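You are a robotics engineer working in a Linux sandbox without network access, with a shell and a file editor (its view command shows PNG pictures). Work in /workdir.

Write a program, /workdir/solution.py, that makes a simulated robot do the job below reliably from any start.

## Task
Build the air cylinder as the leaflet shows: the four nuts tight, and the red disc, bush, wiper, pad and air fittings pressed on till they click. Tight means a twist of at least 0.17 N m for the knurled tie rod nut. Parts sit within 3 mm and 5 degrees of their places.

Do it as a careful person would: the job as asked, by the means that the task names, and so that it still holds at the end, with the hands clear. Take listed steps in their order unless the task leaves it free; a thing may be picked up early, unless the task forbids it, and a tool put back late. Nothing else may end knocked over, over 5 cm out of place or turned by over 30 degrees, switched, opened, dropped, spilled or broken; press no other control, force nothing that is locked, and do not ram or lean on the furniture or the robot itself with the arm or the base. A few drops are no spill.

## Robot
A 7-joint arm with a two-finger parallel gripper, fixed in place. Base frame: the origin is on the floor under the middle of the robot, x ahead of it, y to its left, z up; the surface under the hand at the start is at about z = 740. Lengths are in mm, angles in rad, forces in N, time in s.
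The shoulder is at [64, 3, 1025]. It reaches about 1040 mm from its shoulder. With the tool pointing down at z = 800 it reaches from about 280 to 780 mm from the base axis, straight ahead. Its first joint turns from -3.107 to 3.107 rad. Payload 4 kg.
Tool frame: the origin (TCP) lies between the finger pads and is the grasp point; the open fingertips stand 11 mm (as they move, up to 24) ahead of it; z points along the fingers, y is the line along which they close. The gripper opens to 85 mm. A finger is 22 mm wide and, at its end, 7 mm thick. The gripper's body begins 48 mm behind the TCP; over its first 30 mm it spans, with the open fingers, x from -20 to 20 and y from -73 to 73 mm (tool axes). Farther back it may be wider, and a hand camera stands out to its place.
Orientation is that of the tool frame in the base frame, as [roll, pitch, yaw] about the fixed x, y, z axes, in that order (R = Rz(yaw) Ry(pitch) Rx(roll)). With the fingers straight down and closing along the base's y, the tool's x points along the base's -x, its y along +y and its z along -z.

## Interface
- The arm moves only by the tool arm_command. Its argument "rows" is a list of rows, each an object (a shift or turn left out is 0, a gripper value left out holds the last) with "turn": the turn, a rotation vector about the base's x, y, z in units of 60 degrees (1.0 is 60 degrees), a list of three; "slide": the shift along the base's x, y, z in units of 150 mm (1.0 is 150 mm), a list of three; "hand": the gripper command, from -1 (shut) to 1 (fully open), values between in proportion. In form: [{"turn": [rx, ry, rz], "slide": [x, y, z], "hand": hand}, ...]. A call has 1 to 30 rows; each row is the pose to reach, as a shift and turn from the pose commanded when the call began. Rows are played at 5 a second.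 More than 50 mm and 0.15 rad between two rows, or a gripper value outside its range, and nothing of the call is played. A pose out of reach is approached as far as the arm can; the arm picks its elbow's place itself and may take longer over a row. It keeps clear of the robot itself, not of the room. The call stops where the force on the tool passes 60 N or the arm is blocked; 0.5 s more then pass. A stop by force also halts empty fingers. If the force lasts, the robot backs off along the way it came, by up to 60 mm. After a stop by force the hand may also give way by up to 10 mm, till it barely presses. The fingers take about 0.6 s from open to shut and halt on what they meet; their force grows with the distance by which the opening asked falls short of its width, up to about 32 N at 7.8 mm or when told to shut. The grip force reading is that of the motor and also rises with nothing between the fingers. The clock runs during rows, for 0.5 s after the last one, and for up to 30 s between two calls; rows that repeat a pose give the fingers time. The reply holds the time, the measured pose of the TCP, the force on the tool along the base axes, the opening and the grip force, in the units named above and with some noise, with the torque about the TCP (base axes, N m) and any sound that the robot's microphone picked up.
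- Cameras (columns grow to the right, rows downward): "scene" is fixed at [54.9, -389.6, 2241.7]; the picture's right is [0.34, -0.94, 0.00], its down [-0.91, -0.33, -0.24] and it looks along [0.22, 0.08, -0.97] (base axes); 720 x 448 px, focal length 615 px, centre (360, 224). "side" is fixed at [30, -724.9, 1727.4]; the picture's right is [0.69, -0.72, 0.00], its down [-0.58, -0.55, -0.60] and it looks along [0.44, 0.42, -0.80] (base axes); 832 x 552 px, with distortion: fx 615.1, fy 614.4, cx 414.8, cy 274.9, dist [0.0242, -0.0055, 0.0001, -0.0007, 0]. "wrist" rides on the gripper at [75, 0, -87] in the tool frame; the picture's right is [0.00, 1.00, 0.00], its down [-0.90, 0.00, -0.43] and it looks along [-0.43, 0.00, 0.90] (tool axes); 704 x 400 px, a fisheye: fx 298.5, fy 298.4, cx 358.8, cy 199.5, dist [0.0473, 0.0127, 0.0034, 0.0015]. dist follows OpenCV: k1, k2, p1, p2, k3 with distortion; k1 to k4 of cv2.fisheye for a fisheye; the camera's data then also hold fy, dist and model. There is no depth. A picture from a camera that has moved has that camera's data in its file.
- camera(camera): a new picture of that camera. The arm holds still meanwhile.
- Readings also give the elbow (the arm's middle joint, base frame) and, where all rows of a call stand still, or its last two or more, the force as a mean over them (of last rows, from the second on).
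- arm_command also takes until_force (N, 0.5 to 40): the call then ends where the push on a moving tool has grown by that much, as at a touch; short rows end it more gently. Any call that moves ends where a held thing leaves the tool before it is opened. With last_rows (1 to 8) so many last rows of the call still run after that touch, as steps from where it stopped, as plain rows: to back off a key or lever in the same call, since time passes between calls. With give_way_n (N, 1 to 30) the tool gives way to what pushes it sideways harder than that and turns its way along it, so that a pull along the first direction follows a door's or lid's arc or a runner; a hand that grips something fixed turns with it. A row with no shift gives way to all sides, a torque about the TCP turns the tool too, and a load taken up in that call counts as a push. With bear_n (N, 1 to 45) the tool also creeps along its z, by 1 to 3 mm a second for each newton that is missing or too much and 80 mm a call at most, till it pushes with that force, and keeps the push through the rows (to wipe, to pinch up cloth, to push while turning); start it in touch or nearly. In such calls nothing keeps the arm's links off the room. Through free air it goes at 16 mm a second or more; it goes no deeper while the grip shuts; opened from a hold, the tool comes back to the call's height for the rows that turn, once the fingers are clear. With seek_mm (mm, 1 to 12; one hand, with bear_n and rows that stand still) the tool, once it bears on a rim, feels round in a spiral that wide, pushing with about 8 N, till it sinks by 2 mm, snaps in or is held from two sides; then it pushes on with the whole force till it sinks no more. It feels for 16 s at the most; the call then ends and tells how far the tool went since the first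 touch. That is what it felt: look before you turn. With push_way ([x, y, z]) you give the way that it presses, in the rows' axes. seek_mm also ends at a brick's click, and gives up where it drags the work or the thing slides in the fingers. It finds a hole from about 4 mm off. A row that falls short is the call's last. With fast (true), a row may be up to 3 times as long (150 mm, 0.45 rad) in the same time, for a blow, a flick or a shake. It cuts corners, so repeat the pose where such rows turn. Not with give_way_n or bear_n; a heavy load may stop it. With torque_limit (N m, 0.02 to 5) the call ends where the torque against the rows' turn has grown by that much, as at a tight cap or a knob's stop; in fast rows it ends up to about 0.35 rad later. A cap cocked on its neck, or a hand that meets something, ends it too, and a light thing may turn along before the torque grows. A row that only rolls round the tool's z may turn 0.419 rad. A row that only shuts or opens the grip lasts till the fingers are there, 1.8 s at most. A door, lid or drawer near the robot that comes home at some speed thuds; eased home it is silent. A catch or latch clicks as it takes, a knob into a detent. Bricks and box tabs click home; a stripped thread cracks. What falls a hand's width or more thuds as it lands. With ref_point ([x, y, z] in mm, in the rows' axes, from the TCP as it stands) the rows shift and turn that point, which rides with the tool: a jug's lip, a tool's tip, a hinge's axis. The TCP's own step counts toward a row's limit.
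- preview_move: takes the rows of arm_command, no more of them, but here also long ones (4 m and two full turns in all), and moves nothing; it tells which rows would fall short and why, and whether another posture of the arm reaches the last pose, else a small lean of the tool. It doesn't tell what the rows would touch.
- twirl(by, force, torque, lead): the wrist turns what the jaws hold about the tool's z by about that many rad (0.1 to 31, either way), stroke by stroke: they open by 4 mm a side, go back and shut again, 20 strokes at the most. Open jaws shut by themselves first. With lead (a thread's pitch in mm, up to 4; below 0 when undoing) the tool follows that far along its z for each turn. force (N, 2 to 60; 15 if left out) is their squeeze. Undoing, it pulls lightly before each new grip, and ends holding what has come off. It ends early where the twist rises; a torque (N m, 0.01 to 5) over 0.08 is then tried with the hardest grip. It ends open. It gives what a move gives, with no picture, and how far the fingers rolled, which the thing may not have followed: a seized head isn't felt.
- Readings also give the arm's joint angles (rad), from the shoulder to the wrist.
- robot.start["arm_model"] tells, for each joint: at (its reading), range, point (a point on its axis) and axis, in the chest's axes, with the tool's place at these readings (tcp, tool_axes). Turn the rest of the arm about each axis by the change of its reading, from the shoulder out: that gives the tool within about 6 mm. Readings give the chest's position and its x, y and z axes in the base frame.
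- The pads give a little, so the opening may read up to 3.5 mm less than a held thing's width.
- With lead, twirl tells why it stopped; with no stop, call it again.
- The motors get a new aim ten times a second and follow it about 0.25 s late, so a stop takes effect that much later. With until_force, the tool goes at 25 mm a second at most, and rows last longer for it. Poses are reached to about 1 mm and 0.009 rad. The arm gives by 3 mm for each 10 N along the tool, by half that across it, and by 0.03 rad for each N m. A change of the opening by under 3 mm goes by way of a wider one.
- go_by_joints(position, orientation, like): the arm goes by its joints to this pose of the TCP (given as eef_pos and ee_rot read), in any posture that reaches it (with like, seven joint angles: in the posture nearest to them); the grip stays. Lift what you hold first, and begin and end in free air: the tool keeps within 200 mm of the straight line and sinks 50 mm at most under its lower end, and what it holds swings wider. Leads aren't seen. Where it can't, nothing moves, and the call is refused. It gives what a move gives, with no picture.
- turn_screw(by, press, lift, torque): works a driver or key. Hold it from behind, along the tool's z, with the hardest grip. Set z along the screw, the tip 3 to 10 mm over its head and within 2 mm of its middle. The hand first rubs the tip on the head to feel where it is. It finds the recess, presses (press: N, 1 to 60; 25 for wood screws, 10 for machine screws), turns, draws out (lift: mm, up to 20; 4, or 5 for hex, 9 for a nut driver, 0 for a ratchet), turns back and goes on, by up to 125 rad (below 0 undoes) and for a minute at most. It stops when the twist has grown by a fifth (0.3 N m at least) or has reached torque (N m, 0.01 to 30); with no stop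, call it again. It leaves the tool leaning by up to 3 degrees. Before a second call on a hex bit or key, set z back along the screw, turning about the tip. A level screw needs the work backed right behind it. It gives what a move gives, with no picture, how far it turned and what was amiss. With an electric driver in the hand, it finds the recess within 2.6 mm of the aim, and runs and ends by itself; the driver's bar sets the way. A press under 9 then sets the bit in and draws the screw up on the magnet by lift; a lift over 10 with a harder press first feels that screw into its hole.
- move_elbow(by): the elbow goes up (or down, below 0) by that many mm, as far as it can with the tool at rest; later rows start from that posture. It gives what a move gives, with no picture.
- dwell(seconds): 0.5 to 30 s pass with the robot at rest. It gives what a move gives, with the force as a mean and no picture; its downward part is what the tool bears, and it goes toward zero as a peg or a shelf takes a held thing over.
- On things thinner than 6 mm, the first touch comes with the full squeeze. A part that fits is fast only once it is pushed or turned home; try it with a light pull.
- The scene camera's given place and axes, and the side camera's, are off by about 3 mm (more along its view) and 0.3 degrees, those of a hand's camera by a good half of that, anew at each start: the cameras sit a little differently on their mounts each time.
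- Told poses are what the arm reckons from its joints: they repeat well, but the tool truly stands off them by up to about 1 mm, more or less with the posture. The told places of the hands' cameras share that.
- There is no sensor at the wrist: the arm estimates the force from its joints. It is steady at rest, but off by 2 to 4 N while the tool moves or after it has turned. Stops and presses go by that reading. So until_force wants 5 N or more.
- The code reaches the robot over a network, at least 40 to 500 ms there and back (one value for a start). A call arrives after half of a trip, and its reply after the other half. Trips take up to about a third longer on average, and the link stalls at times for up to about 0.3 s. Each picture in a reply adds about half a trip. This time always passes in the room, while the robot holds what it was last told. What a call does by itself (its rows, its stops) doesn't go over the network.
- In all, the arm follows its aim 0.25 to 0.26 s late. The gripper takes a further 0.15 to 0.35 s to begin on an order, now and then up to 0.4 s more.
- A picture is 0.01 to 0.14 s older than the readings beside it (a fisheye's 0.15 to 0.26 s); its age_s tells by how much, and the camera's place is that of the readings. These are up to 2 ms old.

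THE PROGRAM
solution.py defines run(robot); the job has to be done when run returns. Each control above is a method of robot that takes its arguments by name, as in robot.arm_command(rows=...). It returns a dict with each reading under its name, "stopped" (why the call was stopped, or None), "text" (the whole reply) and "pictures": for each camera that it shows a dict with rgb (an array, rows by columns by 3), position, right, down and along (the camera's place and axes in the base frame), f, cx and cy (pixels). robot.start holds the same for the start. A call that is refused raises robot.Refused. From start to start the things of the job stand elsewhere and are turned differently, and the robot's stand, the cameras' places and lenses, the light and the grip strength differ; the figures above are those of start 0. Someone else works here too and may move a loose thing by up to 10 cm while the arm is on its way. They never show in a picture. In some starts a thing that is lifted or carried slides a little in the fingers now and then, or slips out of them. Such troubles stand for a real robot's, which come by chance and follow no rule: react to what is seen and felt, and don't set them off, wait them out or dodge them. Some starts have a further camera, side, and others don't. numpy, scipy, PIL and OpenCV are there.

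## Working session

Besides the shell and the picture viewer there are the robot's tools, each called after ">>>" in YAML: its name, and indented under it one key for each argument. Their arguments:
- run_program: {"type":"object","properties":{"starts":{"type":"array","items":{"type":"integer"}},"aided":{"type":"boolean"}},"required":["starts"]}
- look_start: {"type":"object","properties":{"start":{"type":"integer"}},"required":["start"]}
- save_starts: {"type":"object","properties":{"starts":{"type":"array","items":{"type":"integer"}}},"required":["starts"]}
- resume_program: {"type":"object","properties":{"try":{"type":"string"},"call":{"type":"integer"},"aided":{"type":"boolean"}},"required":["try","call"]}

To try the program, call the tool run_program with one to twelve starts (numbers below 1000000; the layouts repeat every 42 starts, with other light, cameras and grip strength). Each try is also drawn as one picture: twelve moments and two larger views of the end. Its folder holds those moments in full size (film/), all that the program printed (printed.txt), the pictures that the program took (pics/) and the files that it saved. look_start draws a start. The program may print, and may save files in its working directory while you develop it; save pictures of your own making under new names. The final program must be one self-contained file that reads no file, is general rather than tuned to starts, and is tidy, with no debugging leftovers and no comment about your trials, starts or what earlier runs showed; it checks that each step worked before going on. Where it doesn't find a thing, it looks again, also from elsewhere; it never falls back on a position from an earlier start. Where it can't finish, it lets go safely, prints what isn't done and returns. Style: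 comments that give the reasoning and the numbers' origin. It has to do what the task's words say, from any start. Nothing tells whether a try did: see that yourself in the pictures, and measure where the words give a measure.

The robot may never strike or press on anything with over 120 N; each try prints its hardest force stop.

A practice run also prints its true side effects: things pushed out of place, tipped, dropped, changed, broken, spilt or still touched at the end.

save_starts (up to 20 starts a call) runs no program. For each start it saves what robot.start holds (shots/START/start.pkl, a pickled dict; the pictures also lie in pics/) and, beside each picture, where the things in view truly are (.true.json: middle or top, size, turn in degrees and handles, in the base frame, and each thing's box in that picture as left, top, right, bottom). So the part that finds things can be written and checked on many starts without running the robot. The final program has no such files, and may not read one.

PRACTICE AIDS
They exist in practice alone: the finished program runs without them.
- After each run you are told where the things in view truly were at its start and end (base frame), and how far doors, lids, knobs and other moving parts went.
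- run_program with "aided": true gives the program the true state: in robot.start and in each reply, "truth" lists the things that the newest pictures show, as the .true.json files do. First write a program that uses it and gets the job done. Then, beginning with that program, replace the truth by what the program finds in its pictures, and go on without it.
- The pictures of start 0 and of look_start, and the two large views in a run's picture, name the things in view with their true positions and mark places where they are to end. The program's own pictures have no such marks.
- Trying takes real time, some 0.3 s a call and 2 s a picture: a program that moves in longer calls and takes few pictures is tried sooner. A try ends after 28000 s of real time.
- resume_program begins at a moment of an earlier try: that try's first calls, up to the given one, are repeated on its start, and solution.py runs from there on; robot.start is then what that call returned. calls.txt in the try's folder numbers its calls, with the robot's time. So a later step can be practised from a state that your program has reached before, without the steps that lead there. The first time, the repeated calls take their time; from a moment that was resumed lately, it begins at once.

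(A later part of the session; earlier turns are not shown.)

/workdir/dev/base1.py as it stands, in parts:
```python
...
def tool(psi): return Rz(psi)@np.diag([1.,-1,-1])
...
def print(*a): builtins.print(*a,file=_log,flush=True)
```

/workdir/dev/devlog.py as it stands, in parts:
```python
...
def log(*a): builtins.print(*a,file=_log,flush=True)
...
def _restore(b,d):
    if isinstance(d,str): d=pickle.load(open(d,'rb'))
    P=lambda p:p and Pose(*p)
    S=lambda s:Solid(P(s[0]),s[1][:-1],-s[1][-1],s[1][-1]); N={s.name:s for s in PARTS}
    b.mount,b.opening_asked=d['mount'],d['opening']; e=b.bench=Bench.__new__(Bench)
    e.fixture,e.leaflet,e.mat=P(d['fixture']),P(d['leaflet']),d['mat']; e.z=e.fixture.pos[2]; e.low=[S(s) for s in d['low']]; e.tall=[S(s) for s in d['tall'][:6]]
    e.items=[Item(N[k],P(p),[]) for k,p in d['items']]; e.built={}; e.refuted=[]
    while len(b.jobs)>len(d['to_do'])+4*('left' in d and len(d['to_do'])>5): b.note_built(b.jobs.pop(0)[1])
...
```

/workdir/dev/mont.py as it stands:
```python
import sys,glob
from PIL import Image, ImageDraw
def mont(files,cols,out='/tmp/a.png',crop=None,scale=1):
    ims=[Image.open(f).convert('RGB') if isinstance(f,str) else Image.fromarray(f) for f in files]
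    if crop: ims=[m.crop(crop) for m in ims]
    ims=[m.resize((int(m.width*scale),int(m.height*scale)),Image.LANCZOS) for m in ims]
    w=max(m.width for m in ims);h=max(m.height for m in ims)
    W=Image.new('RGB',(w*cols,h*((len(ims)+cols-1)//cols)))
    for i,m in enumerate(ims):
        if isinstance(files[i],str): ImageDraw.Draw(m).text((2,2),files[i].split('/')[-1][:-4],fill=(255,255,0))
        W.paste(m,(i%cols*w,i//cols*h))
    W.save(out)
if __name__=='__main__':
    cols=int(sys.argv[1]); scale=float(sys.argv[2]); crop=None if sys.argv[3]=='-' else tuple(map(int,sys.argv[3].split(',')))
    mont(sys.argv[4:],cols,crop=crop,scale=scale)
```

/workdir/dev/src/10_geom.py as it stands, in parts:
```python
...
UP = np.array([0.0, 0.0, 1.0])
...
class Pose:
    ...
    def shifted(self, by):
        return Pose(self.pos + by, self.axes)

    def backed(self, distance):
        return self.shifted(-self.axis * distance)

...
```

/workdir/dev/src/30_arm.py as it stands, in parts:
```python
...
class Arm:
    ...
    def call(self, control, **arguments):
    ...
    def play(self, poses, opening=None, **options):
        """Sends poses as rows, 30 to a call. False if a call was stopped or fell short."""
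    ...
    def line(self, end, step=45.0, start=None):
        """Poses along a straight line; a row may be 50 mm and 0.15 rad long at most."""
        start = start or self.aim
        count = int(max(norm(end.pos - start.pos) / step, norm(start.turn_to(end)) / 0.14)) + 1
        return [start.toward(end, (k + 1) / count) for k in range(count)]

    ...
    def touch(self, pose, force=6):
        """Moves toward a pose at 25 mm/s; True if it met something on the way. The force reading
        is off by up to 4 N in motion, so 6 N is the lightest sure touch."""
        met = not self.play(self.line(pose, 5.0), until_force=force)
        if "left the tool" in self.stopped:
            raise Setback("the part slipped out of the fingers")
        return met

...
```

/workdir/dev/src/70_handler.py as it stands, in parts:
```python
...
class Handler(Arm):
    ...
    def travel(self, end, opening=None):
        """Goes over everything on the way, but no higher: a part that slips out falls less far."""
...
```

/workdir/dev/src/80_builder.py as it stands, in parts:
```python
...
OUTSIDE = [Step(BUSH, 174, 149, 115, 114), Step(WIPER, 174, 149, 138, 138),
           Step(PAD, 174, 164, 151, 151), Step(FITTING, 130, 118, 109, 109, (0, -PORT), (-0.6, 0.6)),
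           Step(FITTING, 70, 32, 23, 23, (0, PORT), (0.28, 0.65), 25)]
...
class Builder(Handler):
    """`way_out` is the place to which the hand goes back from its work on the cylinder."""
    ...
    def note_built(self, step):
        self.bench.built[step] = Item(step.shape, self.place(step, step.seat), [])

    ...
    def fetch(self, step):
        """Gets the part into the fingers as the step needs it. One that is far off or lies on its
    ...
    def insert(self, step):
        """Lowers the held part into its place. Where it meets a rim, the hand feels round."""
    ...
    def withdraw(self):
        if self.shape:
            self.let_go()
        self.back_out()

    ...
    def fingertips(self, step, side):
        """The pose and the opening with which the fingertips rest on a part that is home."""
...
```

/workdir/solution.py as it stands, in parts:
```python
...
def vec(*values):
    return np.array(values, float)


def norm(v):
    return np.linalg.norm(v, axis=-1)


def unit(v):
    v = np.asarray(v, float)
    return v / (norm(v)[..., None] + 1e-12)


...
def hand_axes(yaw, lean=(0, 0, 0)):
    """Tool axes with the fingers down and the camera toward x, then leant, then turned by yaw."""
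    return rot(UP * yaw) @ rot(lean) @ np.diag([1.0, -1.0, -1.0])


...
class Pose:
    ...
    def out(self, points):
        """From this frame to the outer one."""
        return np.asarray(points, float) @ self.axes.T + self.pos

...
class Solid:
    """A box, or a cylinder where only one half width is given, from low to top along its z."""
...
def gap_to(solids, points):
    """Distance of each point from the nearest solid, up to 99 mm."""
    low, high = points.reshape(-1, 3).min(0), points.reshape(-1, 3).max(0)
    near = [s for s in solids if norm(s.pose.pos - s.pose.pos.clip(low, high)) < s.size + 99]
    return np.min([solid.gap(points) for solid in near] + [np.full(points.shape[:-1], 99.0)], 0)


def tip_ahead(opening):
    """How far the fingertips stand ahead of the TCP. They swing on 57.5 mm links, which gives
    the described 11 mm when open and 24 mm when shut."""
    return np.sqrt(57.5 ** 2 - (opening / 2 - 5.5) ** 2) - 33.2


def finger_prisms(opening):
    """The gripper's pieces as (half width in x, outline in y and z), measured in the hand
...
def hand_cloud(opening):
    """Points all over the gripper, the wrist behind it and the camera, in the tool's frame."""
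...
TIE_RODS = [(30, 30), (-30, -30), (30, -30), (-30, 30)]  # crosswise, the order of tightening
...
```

View /workdir/runs/030_start3/film.png

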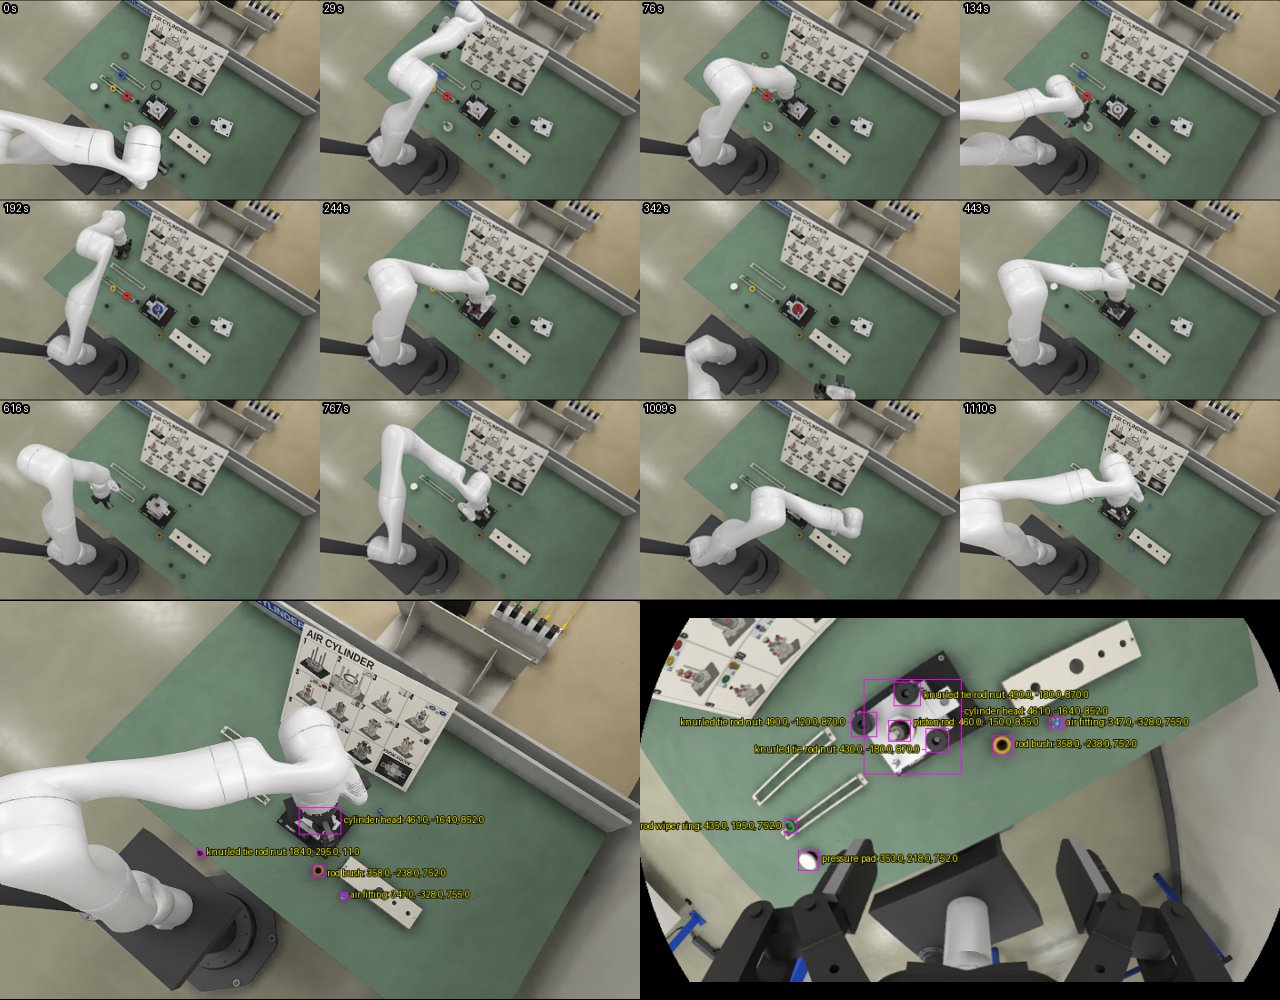

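```bash
cd /workdir/runs; for f in */log.txt; do if grep -q "left the tool" $f; then echo "== $f"; grep -E -B2 "^  #.*left the tool" $f | sed -e 's/ F \[[^]]*\]//' -e 's/  */ /g' | cut -c1-170; fi; done 2>&1 | head -80
```

```text
== 011_start22/log.txt
 #8 pic
held [-1.4 -1.98 23.43] [ 26.62 -12.2 -999.57] [0.59]
 #9 4 [594.2, 101.9, 776.9] yaw 0.006 lean 0.134 0.085 o 47.2 0.2 q3 -0.143 t 112.2 stopped in row 3: the held thing left the tool; the commanded pose is now the measured
== 021_start4/log.txt
HELD sensor ring [-8.2 0. 23.8] pitch -0.370
 #130 3 [313.6, 761.5, 793.1] y0.78 l0.00 -0.37 o 45.6 33.7 q3 0.07 t 209.0 
 #131 11 [86.1, 577.2, 792.8] y0.78 l0.00 -0.37 o 32.0 0.1 q3 0.251 t 211.9 stopped in row 11: the held thing left the tool; the commanded pose is now the measured one 
== 024_start11/log.txt
HELD rod wiper ring [ 0.05 -0. 25.08] pitch -0.000
 #467 4 [522.3, -199.8, 793.8] y2.36 l-0.00 0.00 o 14.4 0.0 el -101 t 1392.7 
 #468 15 [522.0, -199.7, 793.7] y2.36 l-0.00 0.00 o 14.4 0.1 el -101 t 1393.8 stopped in row 1: the held thing left the tool; the commanded pose is now the measured one 
== 024_start14/log.txt
HELD sensor ring [ 0.36 -0. 22.7 ] pitch 0.002
 #161 3 [84.9, 580.1, 792.7] y0.78 l-0.00 0.00 o 44.6 35.9 el 29 t 271.5 
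 #162 16 [397.9, 461.1, 924.3] y0.78 l-0.00 -0.00 o 32.3 0.1 el 23 t 274.7 stopped in row 12: the held thing left the tool; the commanded pose is now the measured one 
== 030_start14/log.txt
HELD cushion ring [ 0.13 -0. 24.17] pitch 0.005
 #275 3 [251.5, 521.2, 793.7] y-2.35 l-0.00 0.01 o 33.7 35.3 el -137 t 476.1 
 #276 17 [396.1, 455.0, 881.6] y2.93 l-0.02 0.01 o 20.5 0.6 el -96 t 479.3 stopped in row 12: the held thing left the tool; the commanded pose is now the measured one 
== 030_start3/log.txt
HELD tie rod nut [ 0.32 0. 38.73] pitch -0.000
 #319 4 [298.2, 289.5, 808.6] y-0.00 l0.00 -0.00 o 23.1 21.8 el -25 t 639.8 
 #320 21 [455.5, 32.8, 820.9] y-0.01 l-0.00 -0.00 o 9.1 0.1 el -29 t 643.1 stopped in row 11: the held thing left the tool; the commanded pose is now the measured one ['h
== 030_start31/log.txt
 pressed 34 [ 0.07 0.49 -0.26]
 #570 2 [467.0, 397.2, 910.5] y-0.79 l-0.00 -0.00 o 19.6 2.6 el 27 t 1182.7 
 #571 4 [467.7, 397.8, 924.5] y-0.79 l-0.00 -0.00 o 19.2 0.1 el 27 t 1183.9 stopped in row 3: the held thing left the tool; the commanded pose is now the measured one 
--
 pressed 34 [-0.13 0.29 -0.36]
 #590 2 [466.7, 396.9, 910.4] y-0.78 l0.00 -0.00 o 19.6 2.8 el 26 t 1206.5 
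 #591 4 [467.5, 397.6, 923.5] y-0.78 l0.00 -0.00 o 19.2 0.0 el 26 t 1207.7 stopped in row 3: the held thing left the tool; the commanded pose is now the measured one 
--
 pressed 34 [ 0.27 0.89 -0.56]
 #632 2 [467.2, 397.5, 910.2] y-0.79 l-0.00 -0.00 o 19.6 1.8 el 22 t 1269.2 
 #633 4 [467.0, 397.1, 924.0] y-0.79 l-0.00 -0.00 o 19.2 0.1 el 22 t 1270.3 stopped in row 3: the held thing left the tool; the commanded pose is now the measured one 
--
 pressed 34 [ 0.77 -0.41 -0.16]
 #643 2 [467.6, 396.3, 910.6] y-0.79 l0.00 0.01 o 19.6 2.0 el 21 t 1282.8 
 #644 4 [466.2, 397.3, 922.0] y-0.78 l0.00 0.01 o 19.2 0.1 el 21 t 1283.9 stopped in row 3: the held thing left the tool; the commanded pose is now the measured one 
--
 #653 3 until=16 [467.0, 396.9, 910.8] y-0.79 l0.00 -0.00 o 16.0 28.0 el 21 t 1300.2 stopped in row 3: the force on the tool changed by as much as was asked; the commande
 pressed 16 [0.07 0.19 0.14]
 #654 3 until=24 [468.0, 397.9, 910.6] y-0.78 l0.00 -0.00 o 18.8 0.5 el 21 t 1301.6 stopped in row 3: the held thing left the tool; the commanded pose is now the measured
--
 #712 1 until=34 [467.0, 397.2, 910.1] y-0.78 l0.01 -0.00 o 20.0 3.1 el 19 t 1385.2 
 pressed 34 [ 0.07 0.49 -0.56]
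 #713 2 [467.4, 397.4, 910.8] y-0.78 l-0.00 -0.00 o 18.4 0.1 el 19 t 1386.7 stopped in row 2: the held thing left the tool; the commanded pose is now the measured one 
== 030_start4/log.txt
HELD tie rod nut [ 0.31 -0. 38.08] pitch -0.004
 #358 3 [269.5, 334.2, 808.7] y0.78 l-0.00 -0.00 o 23.6 33.9 el -18 t 671.4 
 #359 13 [402.0, 381.2, 944.4] y0.78 l-0.01 -0.01 o 10.4 0.1 el -19 t 674.1 stopped in row 9: the held thing left the tool; the commanded pose is now the measured one 
```

```bash
cd /workdir/dev; f(){ sed -e 's/ F \[[^]]*\]//' -e 's/the force on the tool changed by as much as was asked[^[]*/FORCE /' -e 's/; the commanded pose is now the measured one//' -e 's/  */ /g' | grep -v " pic$" | cut -c1-170; }; sed -n '/JOB 10/,/ hold /p' ../runs/030_start4/log.txt | f | head -40; echo; sed -n '/JOB 11/,$p' ../runs/030_start4/log.txt | f | head -30
```

```text
JOB 10 fit tie rod nut after call 349 real 543
 #350 24 [392.5, 288.5, 1028.9] y0.72 l0.00 -0.00 o 31.6 0.0 el 69 t 660.2 
 #351 go_by_joints [393.0, 288.2, 1029.6] y0.72 l-0.00 0.00 o 31.6 0.0 el -7 t 662.9 
 #352 8 [269.2, 333.8, 870.5] y0.78 l0.00 -0.00 o 36.4 0.1 el -18 t 665.1 
 TRUTH [269.0, 334.0, 751.0] fix [-183.8 96.3] foot 0.0 tilt 0 yaw 175.0
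 recheck tie rod nut 1 [269.63 333.92 751.32] moved [ 0.25 -0.02 -0. ] tilt 0.0 s 0.89 False
 #354 4 [269.6, 333.3, 801.2] y0.79 l0.00 0.00 o 36.4 0.0 el -19 t 666.8 
 TRUTH [269.0, 334.0, 751.0] fix [-183.8 96.3] foot 0.0 tilt 0 yaw 175.0
 recheck tie rod nut 2 [269.67 333.79 751.32] moved [ 0.04 -0.13 0. ] tilt 0.0 s 0.90 False
 #356 5 until=6 [269.8, 333.4, 778.0] y0.79 l0.00 0.00 o 36.4 0.2 el -18 t 668.7 
 #357 2 [269.1, 333.7, 778.1] y0.78 l-0.00 -0.00 o 23.6 33.8 el -17 t 670.2 
HELD tie rod nut [ 0.31 -0. 38.08] pitch -0.004
 #358 3 [269.5, 334.2, 808.7] y0.78 l-0.00 -0.00 o 23.6 33.9 el -18 t 671.4 
 #359 13 [402.0, 381.2, 944.4] y0.78 l-0.01 -0.01 o 10.4 0.1 el -19 t 674.1 stopped in row 9: the held thing left the tool 
SETBACK the arm did not get through (stopped in row 9: the held thing left the tool)
 #360 2 [400.2, 382.5, 943.3] y0.79 l-0.00 -0.01 o 10.4 0.1 el -19 t 675.1 
 #361 2 [400.1, 382.5, 943.2] y0.79 l-0.00 -0.01 o 34.4 0.1 el -19 t 676.6 
 #362 16 [453.2, 262.4, 947.6] y2.22 l0.01 -0.45 o 84.8 0.0 el -103 t 681.2 
 TRUTH [467.0, 354.0, 870.0] fix [-29.5 -29.3] foot 118.0 tilt 0 yaw -170.0
 #364 6 [462.6, 408.1, 949.8] y2.42 l-0.00 -0.44 o 84.8 0.1 el -94 t 683.2 
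 TRUTH [467.0, 438.0, 870.0] fix [29.8 30.2] foot 118.0 tilt 0 yaw -21.0
 #366 6 [326.0, 391.5, 949.2] y2.61 l-0.00 -0.44 o 84.8 0.1 el -113 t 685.2 
 TRUTH [289.0, 449.0, 751.0] fix [-88.5 163.6] foot 0.0 tilt 180 yaw -137.0
 find tie rod nut 1.18/0.93@288,448,11,179 1.00/0.61@288,447,11,0 0.84/0.47@289,447,11,89
 #368 11 [329.5, 377.9, 822.6] y2.09 l0.00 -0.89 o 36.0 0.1 el -197 t 690.5 
 TRUTH [289.0, 449.0, 751.0] fix [-88.5 163.6] foot 0.0 tilt 180 yaw -137.0
 recheck tie rod nut 1 [289.1 449.06 751.32] moved [ 0.57 0.09 -0. ] tilt 180.0 s 0.88 False
 #370 4 [302.8, 424.8, 778.5] y2.09 l0.00 -0.89 o 36.0 0.0 el -210 t 692.2 
 TRUTH [289.0, 449.0, 751.0] fix [-88.5 163.6] foot 0.0 tilt 180 yaw -137.0
 recheck tie rod nut 2 [289.36 448.7 751.32] moved [ 0.26 -0.36 0. ] tilt 180.0 s 0.75 False
 #372 5 until=6 [295.4, 438.6, 764.5] y2.09 l0.00 -0.89 o 36.0 0.1 el -212 t 694.3 
 #373 2 [295.2, 439.1, 764.7] y2.10 l-0.01 -0.89 o 23.2 33.6 el -215 t 695.6 
HELD tie rod nut [ 5.42 0. 10.06] pitch 2.248
 #374 3 [306.5, 419.1, 783.6] y2.10 l-0.01 -0.89 o 23.2 34.1 el -206 t 696.8 
 #375 20 [271.9, 416.0, 798.8] y2.62 l-0.00 0.67 o 23.2 33.6 el 30 t 702.0 
 #376 9 until=6 [272.4, 417.0, 765.8] y2.62 l-0.00 0.67 o 23.2 33.8 el 31 t 704.4 stopped in row 9: FORCE 
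 #377 2 [272.4, 417.1, 765.7] y2.62 l0.01 0.68 o 34.4 0.0 el 30 t 705.6 
 #378 2 [259.1, 423.8, 784.1] y2.62 l0.00 0.67 o 34.4 0.0 el 26 t 706.6 
 #379 18 [635.2, 335.8, 870.1] y2.61 l0.00 0.00 o 36.4 0.0 el -21 t 711.4 
 TRUTH [634.0, 337.0, 751.0] fix [ 76.8 -159.2] foot 0.0 tilt 0 yaw 142.0

JOB 11 fit tie rod nut after call 423 real 661
 #424 24 [389.5, 290.8, 1030.0] y0.72 l-0.00 -0.00 o 30.8 0.2 el 69 t 821.0 
 #425 go_by_joints [390.4, 290.9, 1029.6] y0.72 l0.00 0.00 o 30.8 0.1 el -5 t 823.6 
 #426 22 [355.7, 369.7, 865.0] y2.62 l-0.00 -0.69 o 36.0 0.0 el -112 t 829.2 
 TRUTH [284.0, 410.0, 752.0] fix [-119.6 139.5] foot -3.0 tilt 90 yaw -120.0
 recheck tie rod nut 1 [284.47 409.73 752.02] moved [ 0.5 -0.66 -2.48] tilt 90.0 s 0.88 False
 #428 4 [318.2, 390.3, 795.8] y2.63 l-0.00 -0.68 o 36.0 0.1 el -120 t 831.1 
 TRUTH [284.0, 410.0, 752.0] fix [-119.6 139.5] foot -3.0 tilt 90 yaw -120.0
 recheck tie rod nut 2 [284.38 409.79 752.02] moved [-0.09 0.06 -0. ] tilt 90.0 s 0.77 False
 #430 8 until=6 [296.3, 402.3, 767.0] y2.64 l-0.00 -0.68 o 36.0 0.0 el -126 t 833.7 
 #431 2 [296.3, 402.2, 766.9] y2.63 l-0.00 -0.68 o 23.2 34.2 el -126 t 835.2 
HELD tie rod nut [10.34 0. 27.57] pitch 0.889
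 #432 4 [313.3, 393.7, 790.4] y2.63 l0.00 -0.68 o 23.2 33.8 el -120 t 836.6 
```

```bash
cd /workdir/dev
cat > lf <<'E'
#!/bin/bash
# lf run 'from' 'to' : compact log between patterns
sed -n "/$2/,/$3/p" /workdir/runs/$1/log.txt | ( [ -n "$F" ] && cat || sed -e 's/ F \[[^]]*\]//' ) | sed -e 's/the force on the tool changed by as much as was asked[^[]*/FORCE /' -e 's/; the commanded pose is now the measured one//' -e 's/  */ /g' -e 's/ el -*[0-9]*//' | grep -v " pic$" | cut -c1-${W:-170}
E
chmod +x lf; F=1 ./lf 030_start0 'JOB 1' 'XXX' | head -44; grep find ../runs/030_start0/log.txt | head -13 | cut -c1-150
```

```text
JOB 1 fit piston rod after call 57 real 148
 #58 30 [319.5, -299.0, 882.1] y-2.16 l-0.00 0.12 F [-0.1, -0.9, -1.7] o 28.1 0.1 t 113.6 
 #59 12 [267.9, -316.8, 874.9] y2.84 l-0.00 0.16 F [1.6, 1.8, -3.7] o 28.1 0.1 t 116.6 
 TRUTH [268.0, -316.0, 756.0] fix [-192.7 -115.4] foot -23.0 tilt 99 yaw 75.0
 recheck piston rod 1 [ 267.45 -316.53 756.74] moved [ 0.17 -0.67 -0. ] tilt 99.0 s 0.59 False
 #61 4 [277.7, -319.9, 806.3] y2.84 l-0.00 0.16 F [1.8, 0.2, -1.2] o 28.1 0.0 t 119.4 
 TRUTH [268.0, -316.0, 756.0] fix [-192.7 -115.4] foot -23.0 tilt 99 yaw 75.0
 recheck piston rod 2 [ 267.75 -316.23 756.74] moved [ 0.3 0.3 -0. ] tilt 99.0 s 0.60 False
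 #63 6 until=6 [281.3, -321.4, 786.7] y2.84 l-0.00 0.16 F [0.7, 0.9, -0.4] o 28.1 0.1 t 122.2 stopped in row 6: FORCE 
 #64 2 [278.2, -318.6, 806.7] y2.84 l0.00 0.16 F [1.2, 0.5, -1.2] o 28.1 0.1 t 123.2 
SETBACK the piston rod could not be got between the fingers
 #65 2 [278.0, -318.8, 806.5] y2.84 l0.00 0.16 F [1.4, 0.9, -0.6] o 28.1 0.0 t 124.1 
 #66 22 [308.2, -364.2, 1030.4] y-0.97 l-0.00 0.01 F [-3.7, -0.8, 1.6] o 28.1 0.0 t 129.1 
 #67 go_by_joints [308.0, -363.1, 1030.1] y-0.97 l0.00 0.00 F [-2.9, -1.1, 1.7] o 28.1 0.0 t 131.6 
 #68 15 [137.4, -332.2, 949.4] y0.31 l-0.00 -0.45 F [-3.3, 0.7, 2.5] o 85.0 0.1 t 135.2 
 TRUTH [268.0, -316.0, 756.0] fix [-192.7 -115.4] foot -23.0 tilt 99 yaw 75.0
 #70 6 [277.2, -384.5, 949.0] y0.58 l0.00 -0.45 F [-3.0, -0.2, 1.1] o 85.0 0.0 t 137.1 
 TRUTH [268.0, -316.0, 756.0] fix [-192.7 -115.4] foot -23.0 tilt 99 yaw 75.0
 #72 6 [293.8, -248.0, 949.1] y0.84 l-0.00 -0.44 F [-2.8, 0.0, 2.5] o 85.0 0.0 t 138.9 
 TRUTH [268.0, -316.0, 756.0] fix [-192.7 -115.4] foot -23.0 tilt 99 yaw 75.0
 find piston rod 0.75/0.63@267,-315,16,98 0.39/0.20@486,-217,100,0 0.38/0.13@461,-197,104,0
 #74 13 [268.6, -315.5, 875.4] y-0.30 l0.00 -0.16 F [-2.8, -2.8, 2.5] o 27.7 0.0 t 146.0 
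 TRUTH [268.0, -316.0, 756.0] fix [-192.7 -115.4] foot -23.0 tilt 99 yaw 75.0
 recheck piston rod 1 [ 267.72 -314.46 756.74] moved [0.36 0.91 0.01] tilt 99.0 s 0.46 False
 #76 4 [278.9, -317.7, 806.4] y-0.29 l0.00 -0.16 F [-3.7, -0.5, 2.5] o 27.7 0.1 t 148.4 
 TRUTH [268.0, -316.0, 756.0] fix [-192.7 -115.4] foot -23.0 tilt 99 yaw 75.0
 recheck piston rod 2 [ 267.58 -315.54 756.74] moved [-0.14 -1.08 0. ] tilt 99.0 s 0.49 False
 #78 3 [281.5, -320.0, 807.9] y-0.29 l0.00 -0.00 F [-3.9, 0.7, 1.6] o 27.7 0.1 t 150.9 
 TRUTH [268.0, -316.0, 756.0] fix [-192.7 -115.4] foot -23.0 tilt 99 yaw 75.0
 recheck piston rod 3 [ 267.7 -315.63 756.74] moved [ 0.13 -0.09 -0. ] tilt 99.0 s 0.49 False
 #80 6 until=6 [282.2, -320.0, 782.0] y-0.29 l0.00 -0.00 F [1.9, -0.2, 2.4] o 27.7 0.0 t 154.6 stopped in row 6: FORCE 
 #81 2 [281.8, -320.3, 808.8] y-0.29 l-0.01 0.00 F [0.1, 0.2, -0.6] o 27.7 0.0 t 155.5 
SETBACK the piston rod could not be got between the fingers
 #82 2 [282.0, -320.0, 808.4] y-0.29 l-0.00 0.00 F [-0.2, -0.4, 0.6] o 27.7 0.1 t 156.5 
 #83 10 [137.9, -331.6, 948.6] y0.32 l-0.00 -0.45 F [-0.2, -0.5, 1.4] o 85.0 0.1 t 159.1 
 TRUTH [268.0, -316.0, 756.0] fix [-192.7 -115.4] foot -23.0 tilt 99 yaw 75.0
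 #85 6 [276.8, -383.9, 948.9] y0.58 l0.01 -0.45 F [0.1, -1.5, 0.3] o 85.0 0.1 t 161.0 
 TRUTH [268.0, -316.0, 756.0] fix [-192.7 -115.4] foot -23.0 tilt 99 yaw 75.0
 #87 6 [293.6, -247.8, 948.4] y0.84 l-0.00 -0.44 F [-0.1, -0.5, -0.3] o 85.0 0.1 t 162.9 
 TRUTH [268.0, -316.0, 756.0] fix [-192.7 -115.4] foot -23.0 tilt 99 yaw 75.0
 find piston rod 0.50/0.58@267,-316,16,98 0.39/0.19@485,-217,100,0 0.36/0.12@461,-197,104,0
 #89 15 [-24.6, -513.8, 989.0] y-0.10 l0.00 -0.44 F [2.4, -1.3, -0.2] o 85.0 0.0 t 170.0 
 TRUTH [268.0, -316.0, 756.0] fix [-192.7 -115.4] foot -23.0 tilt 99 yaw 75.0
 #91 6 [121.3, -517.3, 988.5] y0.17 l0.00 -0.45 F [1.1, -0.4, -0.3] o 85.0 0.2 t 171.9 
   find cylinder head 1.20/0.88@653,-536,17,0
   find cylinder barrel 1.30/0.96@581,-300,32,0
   find pressure pad 1.21/0.88@337,-38,11,0
   find piston rod 0.86/0.55@267,-315,16,98 0.50/0.25@676,-305,16,98 0.39/0.18@432,-400,38,98
   find retaining disc 1.17/0.81@429,-15,12,0
   find piston seal 0.99/0.66@520,56,12,0 0.89/0.66@520,56,12,1
   find sensor ring 1.32/0.94@626,124,2,0
   find rod bush 0.88/0.60@278,-354,11,0 0.48/0.41@278,-350,12,179 0.33/0.16@520,-33,20,79
   find cushion ring 1.16/0.88@298,26,3,0
   find rod wiper ring 1.11/0.83@330,147,4,0
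   find barrel seal 1.06/0.81@515,-38,6,11
   find tie rod nut 1.36/0.95@590,-207,11,0 1.34/0.96@276,-495,11,0 1.23/0.91@288,-270,11,0 1.20/0.90@330,-168,11,0 0.05/0.22@409,-444,27,4
   find air fitting 1.26/0.93@307,-538,14,0 1.24/0.87@505,-354,14,0
```

```bash
cd /workdir/dev; python mont.py 2 1 - ../runs/030_start0/p0062.png ../runs/030_start0/p0079.png
```

```text
(no output)
```

View /tmp/a.png

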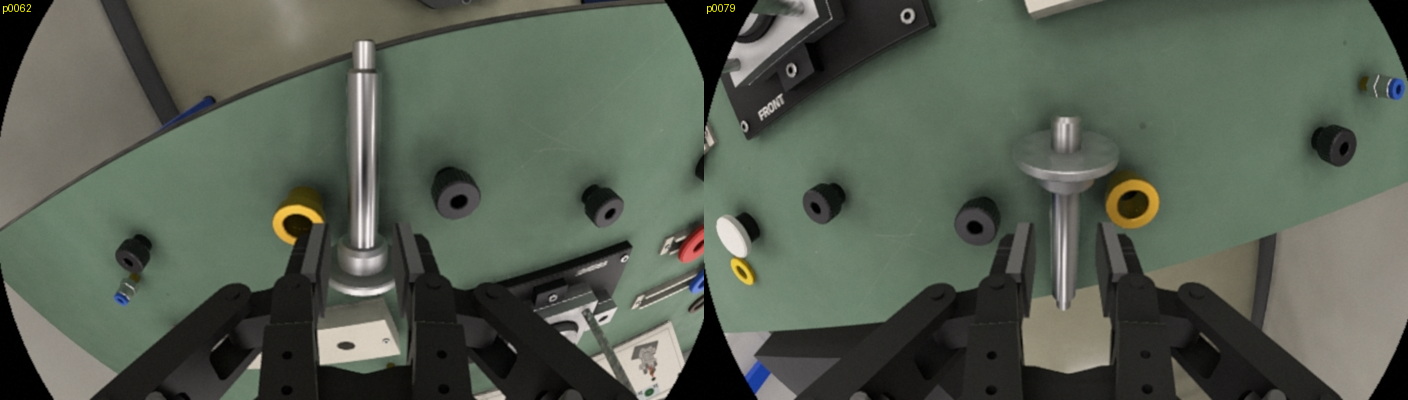

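```bash
cd /workdir/dev; for s in 024_start11 024_start22 024_start23 030_start1 030_start3 030_start4 030_start10 030_start14 030_start23 030_start31; do echo -n "$s red: "; sed -n '/JOB 4/,/JOB 5/p' ../runs/$s/log.txt | grep pressed | awk '{printf "%s ", $2}'; echo; done; for s in 030_start1 030_start10 030_start31; do echo == $s; W=150 ./lk $s | sed -n '/JOB 20/,$p' | grep -v hold | head -22; done; grep "JOB 20" ../runs/030_start23/log.txt; cat x4.py
```

```text
024_start11 red: 10 16 
024_start22 red: 10 16 
024_start23 red: 10 16 
030_start1 red: 10 16 
030_start3 red: 10 16 24 
030_start4 red: 10 16 
030_start10 red: 10 
030_start14 red: 10 16 24 34 10 16 24 34 10 16 24 34 
030_start23 red: 10 
030_start31 red: 10 16 24 
== 030_start1
JOB 20 fit rod bush after call 432 real 914
 #444 9 until=6 [467.1, 324.8, 894.6] y2.36 l0.00 0.00 o 27.6 37.3 el -63 t 1200.5 FORCE ['heard: snap']
 foot 113.5 [ 0.22 -0.16]
JOB 21 fit rod wiper ring after call 446 real 934
 #462 4 until=6 [467.1, 324.7, 902.6] y2.36 l-0.00 -0.00 o 27.6 36.3 el -66 t 1235.6 FORCE ['heard: snap']
 foot 137.9 [0.11 0.17]
JOB 22 fit pressure pad after call 464 real 959
 #476 5 until=6 [466.6, 325.1, 926.1] y2.36 l0.00 0.00 o 39.6 36.6 el -74 t 1263.6 FORCE ['heard: snap']
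 foot 151.2 [-0.53 -0.35]
JOB 23 fit air fitting after call 478 real 976
 foot 116.8 [0.44 0.19]
 #494 3 bear_=7 seek_=3 [507.5, 283.5, 890.7] y2.36 l-0.00 -0.01 o 14.0 36.6 el -78 t 1295.2 SANK ['went: [-0.5, -0.5, -7.7]', 'heard: snap']
 foot 108.9 [ 0.23 -0.58]
JOB 24 fit air fitting after call 496 real 1000
 #509 4 until=6 [425.5, 366.6, 806.5] y2.36 l0.00 0.37 o 13.6 36.6 el -62 t 1325.8 FORCE ['heard: snap']
 foot 22.9 [ 0.76 -0.04]
== 030_start10
JOB 20 fit rod bush after call 499 real 991
 #515 9 until=6 [509.5, -150.2, 894.9] y1.58 l-0.00 0.00 o 27.7 24.3 el -22 t 1183.2 FORCE ['heard: snap']
 foot 113.4 [0.5 0.4]
JOB 21 fit rod wiper ring after call 517 real 1018
 #529 4 until=6 [509.5, -150.1, 901.7] y1.57 l0.00 -0.00 o 28.1 23.9 el -36 t 1205.5 FORCE ['heard: snap']
 foot 137.8 [0.79 0.35]
JOB 22 fit pressure pad after call 531 real 1041
 #543 5 until=6 [509.7, -150.0, 925.8] y1.57 l0.00 -0.00 o 40.0 23.3 el -48 t 1227.3 FORCE ['heard: snap']
 foot 150.9 [-0.05 0.21]
JOB 23 fit air fitting after call 545 real 1062
 foot 116.6 [ 0.3 -0.5]
 #559 3 bear_=7 seek_=3 [508.5, -208.4, 889.7] y1.57 l0.00 0.01 o 14.0 23.8 el -48 t 1251.5 SANK ['went: [-0.4, -0.3, -0.8]', 'heard: snap']
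 foot 108.7 [ 0.68 -0.9 ]
JOB 24 fit air fitting after call 561 real 1086
 #574 4 until=6 [510.0, -90.7, 806.3] y1.57 l0.00 0.37 o 14.0 23.6 el -11 t 1277.2 FORCE ['heard: snap']
 foot 23.3 [0.99 0.64]
== 030_start31
JOB 20 fit rod bush after call 447 real 870
 #460 9 until=6 [467.3, 396.2, 895.2] y2.36 l0.00 0.00 o 28.0 44.8 el -60 t 1033.2 FORCE ['heard: snap']
 foot 113.8 [0.89 0.48]
JOB 21 fit rod wiper ring after call 462 real 889
 foot 148.3 [0.23 0.84]
 #476 3 bear_=7 seek_=3 [467.3, 396.0, 902.6] y2.36 l-0.00 0.00 o 28.0 45.2 el -68 t 1058.7 SANK ['went: [-0.1, -0.4, -10.2]', 'heard: snap, pop']
 foot 137.9 [1.17 0.33]
 seen rod wiper ring 1 [-0.13 0.32 0.98] tilt 0.3 s 0.79
 pressed 10 [ 0.67 -0.11 0.14]
 pressed 16 [0.67 0.09 0.04]
 pressed 24 [ 0.77 0.19 -0.06]
 pressed 34 [ 0.87 0.19 -0.06]
 seen rod wiper ring 1 [ 0.13 -0.29 1.04] tilt 0.3 s 0.73
 pressed 10 [-0.33 0.29 -0.06]
 pressed 16 [-0.33 0.49 -0.26]
 pressed 24 [-0.33 0.59 -0.36]
 pressed 34 [-0.23 0.59 -0.46]
 seen rod wiper ring 1 [ 0.15 -0.39 1.68] tilt 0.0 s 0.74
 pressed 10 [0.47 0.09 0.04]
 pressed 16 [ 0.27 0.19 -0.26]
 pressed 24 [ 0.37 0.29 -0.26]
 pressed 34 [ 0.47 0.39 -0.36]
JOB 20 fit rod bush after call 424 real 894
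def run(robot):
    B=Builder(robot); _restore(B,'/workdir/runs/030_start23/state21.pkl'); s=OUTSIDE[1]; CUR[0]=s
    def T(tag):
        r=B.call('camera',camera='wrist')
        log('NOTE',tag,[(t['name'],t['centre'][2]) for t in r['truth'] if 'bush' in t['name'] or 'wiper' in t['name']])
    def pull(st,n):
        B.sounds=''; p=B.bench.fixture*Pose(UP*(st.seat+st.shape.tips+tip_ahead(28)+.5),hand_axes(np.pi/2))
        B.travel(p.backed(40),40); B.touch(p); B.set_opening(14)
        z=B.tool.pos[2]; F=[]
        for k in range(n):
            B.play([B.aim.shifted(UP*1.2)]*3); r=B.call('dwell',seconds=0.5); F.append((float(round(B.tool.pos[2]-z,1)),r['contact_force'][2]))
            if 'pop' in B.sounds: break
        log('NOTE pull',st.shape.name,F,B.sounds); T('pulled'); B.touch(p); B.set_opening(40); B.move(p.backed(40))
    pull(OUTSIDE[0],2)
    B.fetch(s); s.release=142; s.seat=130; B.insert(s); s.seat=138; B.note_built(s); B.withdraw(); T('dropped')
    B.press_home(s,1); B.withdraw(); pull(s,2); pull(s,10)
    B.press_home(s,1); B.withdraw(); pull(s,2)
```

```bash
cd /workdir/dev; cat > x5.py <<'E'
def run(robot):
    B=Builder(robot); _restore(B,'/workdir/runs/030_start23/state20.pkl')
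    def T(tag):
        r=B.call('camera',camera='wrist')
        log('NOTE',tag,[(t['name'][-7:],t['centre'][2]) for t in r['truth'] if any(k in t['name'] for k in('bush','wiper','pad','fitt','n rod'))])
    def steps(s,top):
        pose,o=B.fingertips(s,1); B.travel(pose.backed(50),o); B.way_out=B.aim.pos; B.sounds=''
        B.touch(pose.shifted(UP*5)); F=[]
        for k in range(25):
            B.sounds=''; B.play([B.aim.shifted(-UP*1.15)]*3); r=B.call('dwell',seconds=0.5)
            F.append('%.1f:%.0f%s'%(B.tool.pos[2]-pose.pos[2],r['contact_force'][2],B.sounds))
            if r['contact_force'][2]>top: break
        log('NOTE press',s.shape.name,' '.join(F),'o',B.opening); B.sounds=''
        B.play(B.line(pose.shifted(UP*8),5)); log('NOTE after',B.sounds); B.withdraw(); T('pressed')
    for s in OUTSIDE:
        CUR[0]=s; seat=s.seat
        B.fetch(s); s.release=seat+4; s.seat=0; B.insert(s); s.seat=seat; B.note_built(s); B.withdraw(); T('dropped '+B.sounds)
        steps(s,40)
E
./mk x5.py
```

```text
(no output)
```

>>> resume_program:
  try: "runs/030_start23"
  call: 424
  aided: true

```text
start 23: the program crashed; ended at 1519 s after 288 calls; force stops 0; side effects: none; picture: runs/033_start23/film.png
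truly, at the start (base frame, mm): barrel seal middle [630.0, 41.0, 742.0], turned -103.0 degrees; piston rod middle [402.0, -276.0, 808.0], turned 46.0 degrees; piston seal middle [587.0, 155.0, 751.0], turned -87.0 degrees; sensor ring middle [663.0, 186.0, 743.0], turned -79.0 degrees; cushion ring middle [467.0, 167.0, 751.0], turned -59.0 degrees; cylinder barrel middle [384.0, -1.0, 772.0], turned -32.0 degrees; cylinder head middle [546.0, -447.0, 758.0], turned 88.0 degrees; retaining disc middle [474.0, 82.0, 752.0], turned -86.0 degrees; knurled tie rod nut middle [531.0, -228.0, 751.0], turned 156.0 degrees; knurled tie rod nut middle [318.0, -188.0, 751.0], turned 149.0 degrees; knurled tie rod nut middle [630.0, -202.0, 751.0], turned 75.0 degrees; knurled tie rod nut middle [599.0, -300.0, 751.0], turned 30.0 degrees; rod bush middle [378.0, -410.0, 752.0], turned 165.0 degrees; rod wiper ring middle [414.0, 251.0, 744.0], turned -101.0 degrees; pressure pad middle [356.0, 112.0, 752.0], turned -161.0 degrees; air fitting middle [628.0, -65.0, 747.0], turned 171.0 degrees
truly, at the end (base frame, mm): barrel seal middle [510.0, -100.0, 774.0], turned -133.0 degrees; piston rod middle [510.0, -100.0, 835.0], turned 81.0 degrees; piston seal middle [510.0, -100.0, 792.0], turned -54.0 degrees; sensor ring middle [510.0, -100.0, 799.0], turned -73.0 degrees; cushion ring middle [510.0, -100.0, 813.0], turned -45.0 degrees; cylinder barrel middle [510.0, -100.0, 808.0], turned -34.0 degrees; cylinder head middle [510.0, -115.0, 852.0], turned -91.0 degrees; retaining disc middle [510.0, -100.0, 806.0], turned -81.0 degrees; knurled tie rod nut middle [540.0, -70.0, 869.0], turned 117.0 degrees; knurled tie rod nut middle [540.0, -130.0, 869.0], turned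 142.0 degrees; knurled tie rod nut middle [480.0, -130.0, 869.0], turned 80.0 degrees; knurled tie rod nut middle [480.0, -70.0, 869.0], turned 25.0 degrees; rod bush middle [510.0, -100.0, 866.0], turned -180.0 degrees; rod wiper ring middle [510.0, -100.0, 882.0], turned -102.0 degrees; pressure pad middle [510.0, -100.0, 903.0], turned -162.0 degrees; air fitting middle [628.0, -65.0, 747.0], turned 171.0 degrees
Traceback (most recent call last):
  File "solution.py", line 1894, in run
    B.fetch(s); s.release=seat+4; s.seat=0; B.insert(s); s.seat=seat; B.note_built(s); B.withdraw(); T('dropped '+B.sounds)
    ~~~~~~~^^^
  File "solution.py", line 1575, in fetch
    self.pick(step)
    ~~~~~~~~~^^^^^^
  File "solution.py", line 1372, in pick
    self.miss(item, "was not in the fingers")
    ~~~~~~~~~^^^^^^^^^^^^^^^^^^^^^^^^^^^^^^^^
  File "solution.py", line 1335, in miss
    raise Setback(f"the {item.shape.name} {why}")
<run_path>.Setback: the air fitting was not in the fingers
```

```bash
cd /workdir/dev; W=330 ./lk 033
```

```text
 hold rod bush | [0.2 0.2 0.2] 0.00 s=0.77 | [-0.3 0.4 1.1] -0.00 s=0.66 | [-1.5 0.6 2.5] -0.00 s=0.55 
 foot 117.8 [0.36 0.27]
NOTE dropped [('ton rod', 835.0), ('od bush', 867.0), ('er ring', 744.0), ('ure pad', 752.0), ('fitting', 747.0)]
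 #26 3 [510.6, -100.1, 902.1] y-1.56 l0.00 -0.00 o 18.8 0.2 el 80 t 1124.5 ['heard: snap']
NOTE press rod bush 4.2:-0 3.1:-0 2.1:0 1.3:1 0.0:3snap 0.0:5 0.0:6 0.0:8 0.0:10 0.0:11 0.0:13 -0.1:15 -0.1:17 -0.1:18 -0.1:20 -0.1:24 -0.1:26 0.0:28 0.0:30 -0.1:32 -0.1:34 -0.1:37 -0.1:39 -0.1:40 o 20.5
NOTE after 
NOTE pressed [('ton rod', 835.0), ('od bush', 866.0), ('er ring', 744.0), ('ure pad', 752.0), ('fitting', 747.0)]
 hold rod wiper ring | [-0.1 0.3 0. ] -0.00 s=0.88 | [-0.1 0.3 0.1] -0.00 s=0.76 | [-2.3 0.3 3.2] -0.06 s=0.64 
 foot 148.3 [-0.29 0.17]
 #81 3 bear_=7 seek_=3 [510.2, -98.2, 902.3] y-1.57 l-0.00 -0.00 o 27.2 30.1 el 71 t 1208.5 SANK ['went: [-0.7, 0.8, -10.4]', 'heard: snap, pop']
 foot 138.0 [-1.09 -0.3 ]
NOTE dropped snap, pop [('ton rod', 835.0), ('od bush', 866.0), ('er ring', 882.0), ('ure pad', 752.0), ('fitting', 747.0)]
NOTE press rod wiper ring 4.0:0 3.0:1 2.1:0 1.2:1 0.1:2 0.0:4 -0.1:8 -0.1:10 -0.1:12 -0.2:14 -0.2:16 -0.2:18 -0.2:18 -0.2:20 -0.2:22 -0.2:24 -0.2:26 -0.2:28 -0.2:29 -0.2:33 -0.1:33 -0.2:37 -0.2:39 -0.2:41 o 20.5
NOTE after 
NOTE pressed [('ton rod', 835.0), ('od bush', 866.0), ('er ring', 882.0), ('ure pad', 752.0), ('fitting', 747.0)]
 hold pressure pad | [-0.1 0.2 0.2] 0.00 s=0.83 | [-0.2 0.2 0.5] 0.00 s=0.71 | [-0.1 0.1 0.5] 0.01 s=0.53 
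 foot 154.9 [-0.16 0.1 ]
NOTE dropped [('ton rod', 835.0), ('od bush', 866.0), ('er ring', 882.0), ('ure pad', 904.0), ('fitting', 747.0)]
 #167 3 [510.5, -99.8, 939.2] y-1.57 l0.00 0.00 o 0.0 20.6 el 57 t 1336.2 ['heard: snap']
NOTE press pressure pad 4.3:-0 3.4:-1 2.3:-0 1.3:2 1.2:2 0.3:3snap 0.3:6 0.2:7 0.2:9 0.2:11 0.2:14 0.2:16 0.2:17 0.2:19 0.2:20 0.2:22 0.2:26 0.2:28 0.1:30 0.1:32 0.1:34 0.1:36 0.1:37 0.1:39 0.1:41 o 0.0
NOTE after 
NOTE pressed [('ton rod', 835.0), ('od bush', 866.0), ('er ring', 882.0), ('ure pad', 903.0), ('fitting', 747.0)]
 hold air fitting | [-0. -0.1 0. ] 0.00 s=0.65 | [-0.1 -0.1 0.1] 0.00 s=0.53 | [-9.2 0.2 9.9] -0.07 s=0.54 
 foot 117.3 [-0.04 0.27]
 #222 3 bear_=7 seek_=3 [509.3, -156.3, 890.5] y-1.57 l0.01 -0.01 o 13.5 30.3 el 68 t 1421.6 SANK ['went: [-1.0, 1.3, -8.5]', 'heard: snap']
 foot 108.7 [-0.8 -0.57]
NOTE dropped snap [('ton rod', 835.0), ('od bush', 866.0), ('er ring', 882.0), ('ure pad', 903.0), ('fitting', 747.0)]
NOTE press air fitting 3.8:0 2.8:-0 1.7:-0 0.9:-1 0.3:0 -0.1:4 -0.1:6 -0.1:8 -0.1:9 -0.1:11 -0.2:12 -0.1:14 -0.1:15 -0.1:17 -0.1:20 -0.1:23 -0.1:25 -0.2:27 -0.2:28 -0.2:31 -0.2:32 -0.2:34 -0.2:36 -0.2:38 -0.3:41 o 0.0
NOTE after 
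NOTE pressed [('ton rod', 835.0), ('od bush', 866.0), ('er ring', 882.0), ('ure pad', 903.0), ('fitting', 747.0)]
```

```bash
cd /workdir/dev
./mk; cat > /tmp/s1.py <<'E'
import sys; sys.path.insert(0,'/workdir'); import os; os.chdir('/tmp')
from solution import *
def dense(opening):
    pts=[(x,*yz) for half,o in finger_prisms(opening) for x in np.linspace(-half,half,9) for a,b in zip(o,np.roll(o,1,0)) for yz in np.linspace(a,b,int(norm(b-a)/2.5)+1,endpoint=False)]
    h=hand_cloud(opening); return np.r_[vec(*pts),h[h[:,2]<-71]]
S=[Solid(Pose([x,y,0]),[4],0,131) for x,y in TIE_RODS]+[Solid(Pose([0,0,0]),[8],60,149),Solid(Pose([0,0,0]),[5],60,164)]
res=[]
for o in (0,20,22):
  c=dense(o)
  for az in np.radians(np.arange(0,90,7.5)):
    for lean in np.arange(0.2,0.81,0.05):
      ax=hand_axes(az,[0,lean,0])
      for x in range(0,17,2):
        for y in ((16.5,17.5,18.5) if o==0 else (0,)):
          corner=ax@[11*np.sign(lean),0,tip_ahead(o)]; c2=ax@[-11*np.sign(lean),0,tip_ahead(o)]
          if c2[2]<corner[2]: corner=c2
          d=unit(-ax[:,2]*[1,1,0]); p=d*x+np.cross(UP,d)*y+UP*70
          g=gap_to(S,Pose(p-corner,ax).out(c)).min()
          res.append((g,o,np.degrees(az),lean,x,y,np.hypot(x,max(0,y-7))))
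res=np.array(res)
for o in (0,20,22):
  r=res[res[:,1]==o]
  for lim in (8,10,12,14,16):
    q=r[r[:,6]<=lim]
    if len(q): print(o,lim,q[np.argsort(-q[:,0]+0.3*q[:,3])[0]].round(2))
E
python /tmp/s1.py
```

```text
0 10 [-4.44  0.   60.    0.7   2.   16.5   9.71]
0 12 [-2.46  0.   52.5   0.7   2.   18.5  11.67]
0 14 [-2.18  0.   82.5   0.8  10.   16.5  13.79]
0 16 [-1.21  0.   82.5   0.8  12.   16.5  15.31]
20 8 [ 2.  20.  45.   0.5  8.   0.   8. ]
20 10 [ 2.   20.   45.    0.45 10.    0.   10.  ]
20 12 [ 2.  20.  45.   0.4 12.   0.  12. ]
20 14 [ 2.  20.  45.   0.4 12.   0.  12. ]
20 16 [ 2.   20.   45.    0.35 16.    0.   16.  ]
22 8 [ 3.  22.  45.   0.5  8.   0.   8. ]
22 10 [ 3.   22.   45.    0.45 10.    0.   10.  ]
22 12 [ 3.   22.   45.    0.45 12.    0.   12.  ]
22 14 [ 3.  22.  45.   0.4 14.   0.  14. ]
22 16 [ 3.   22.   45.    0.35 16.    0.   16.  ]
```

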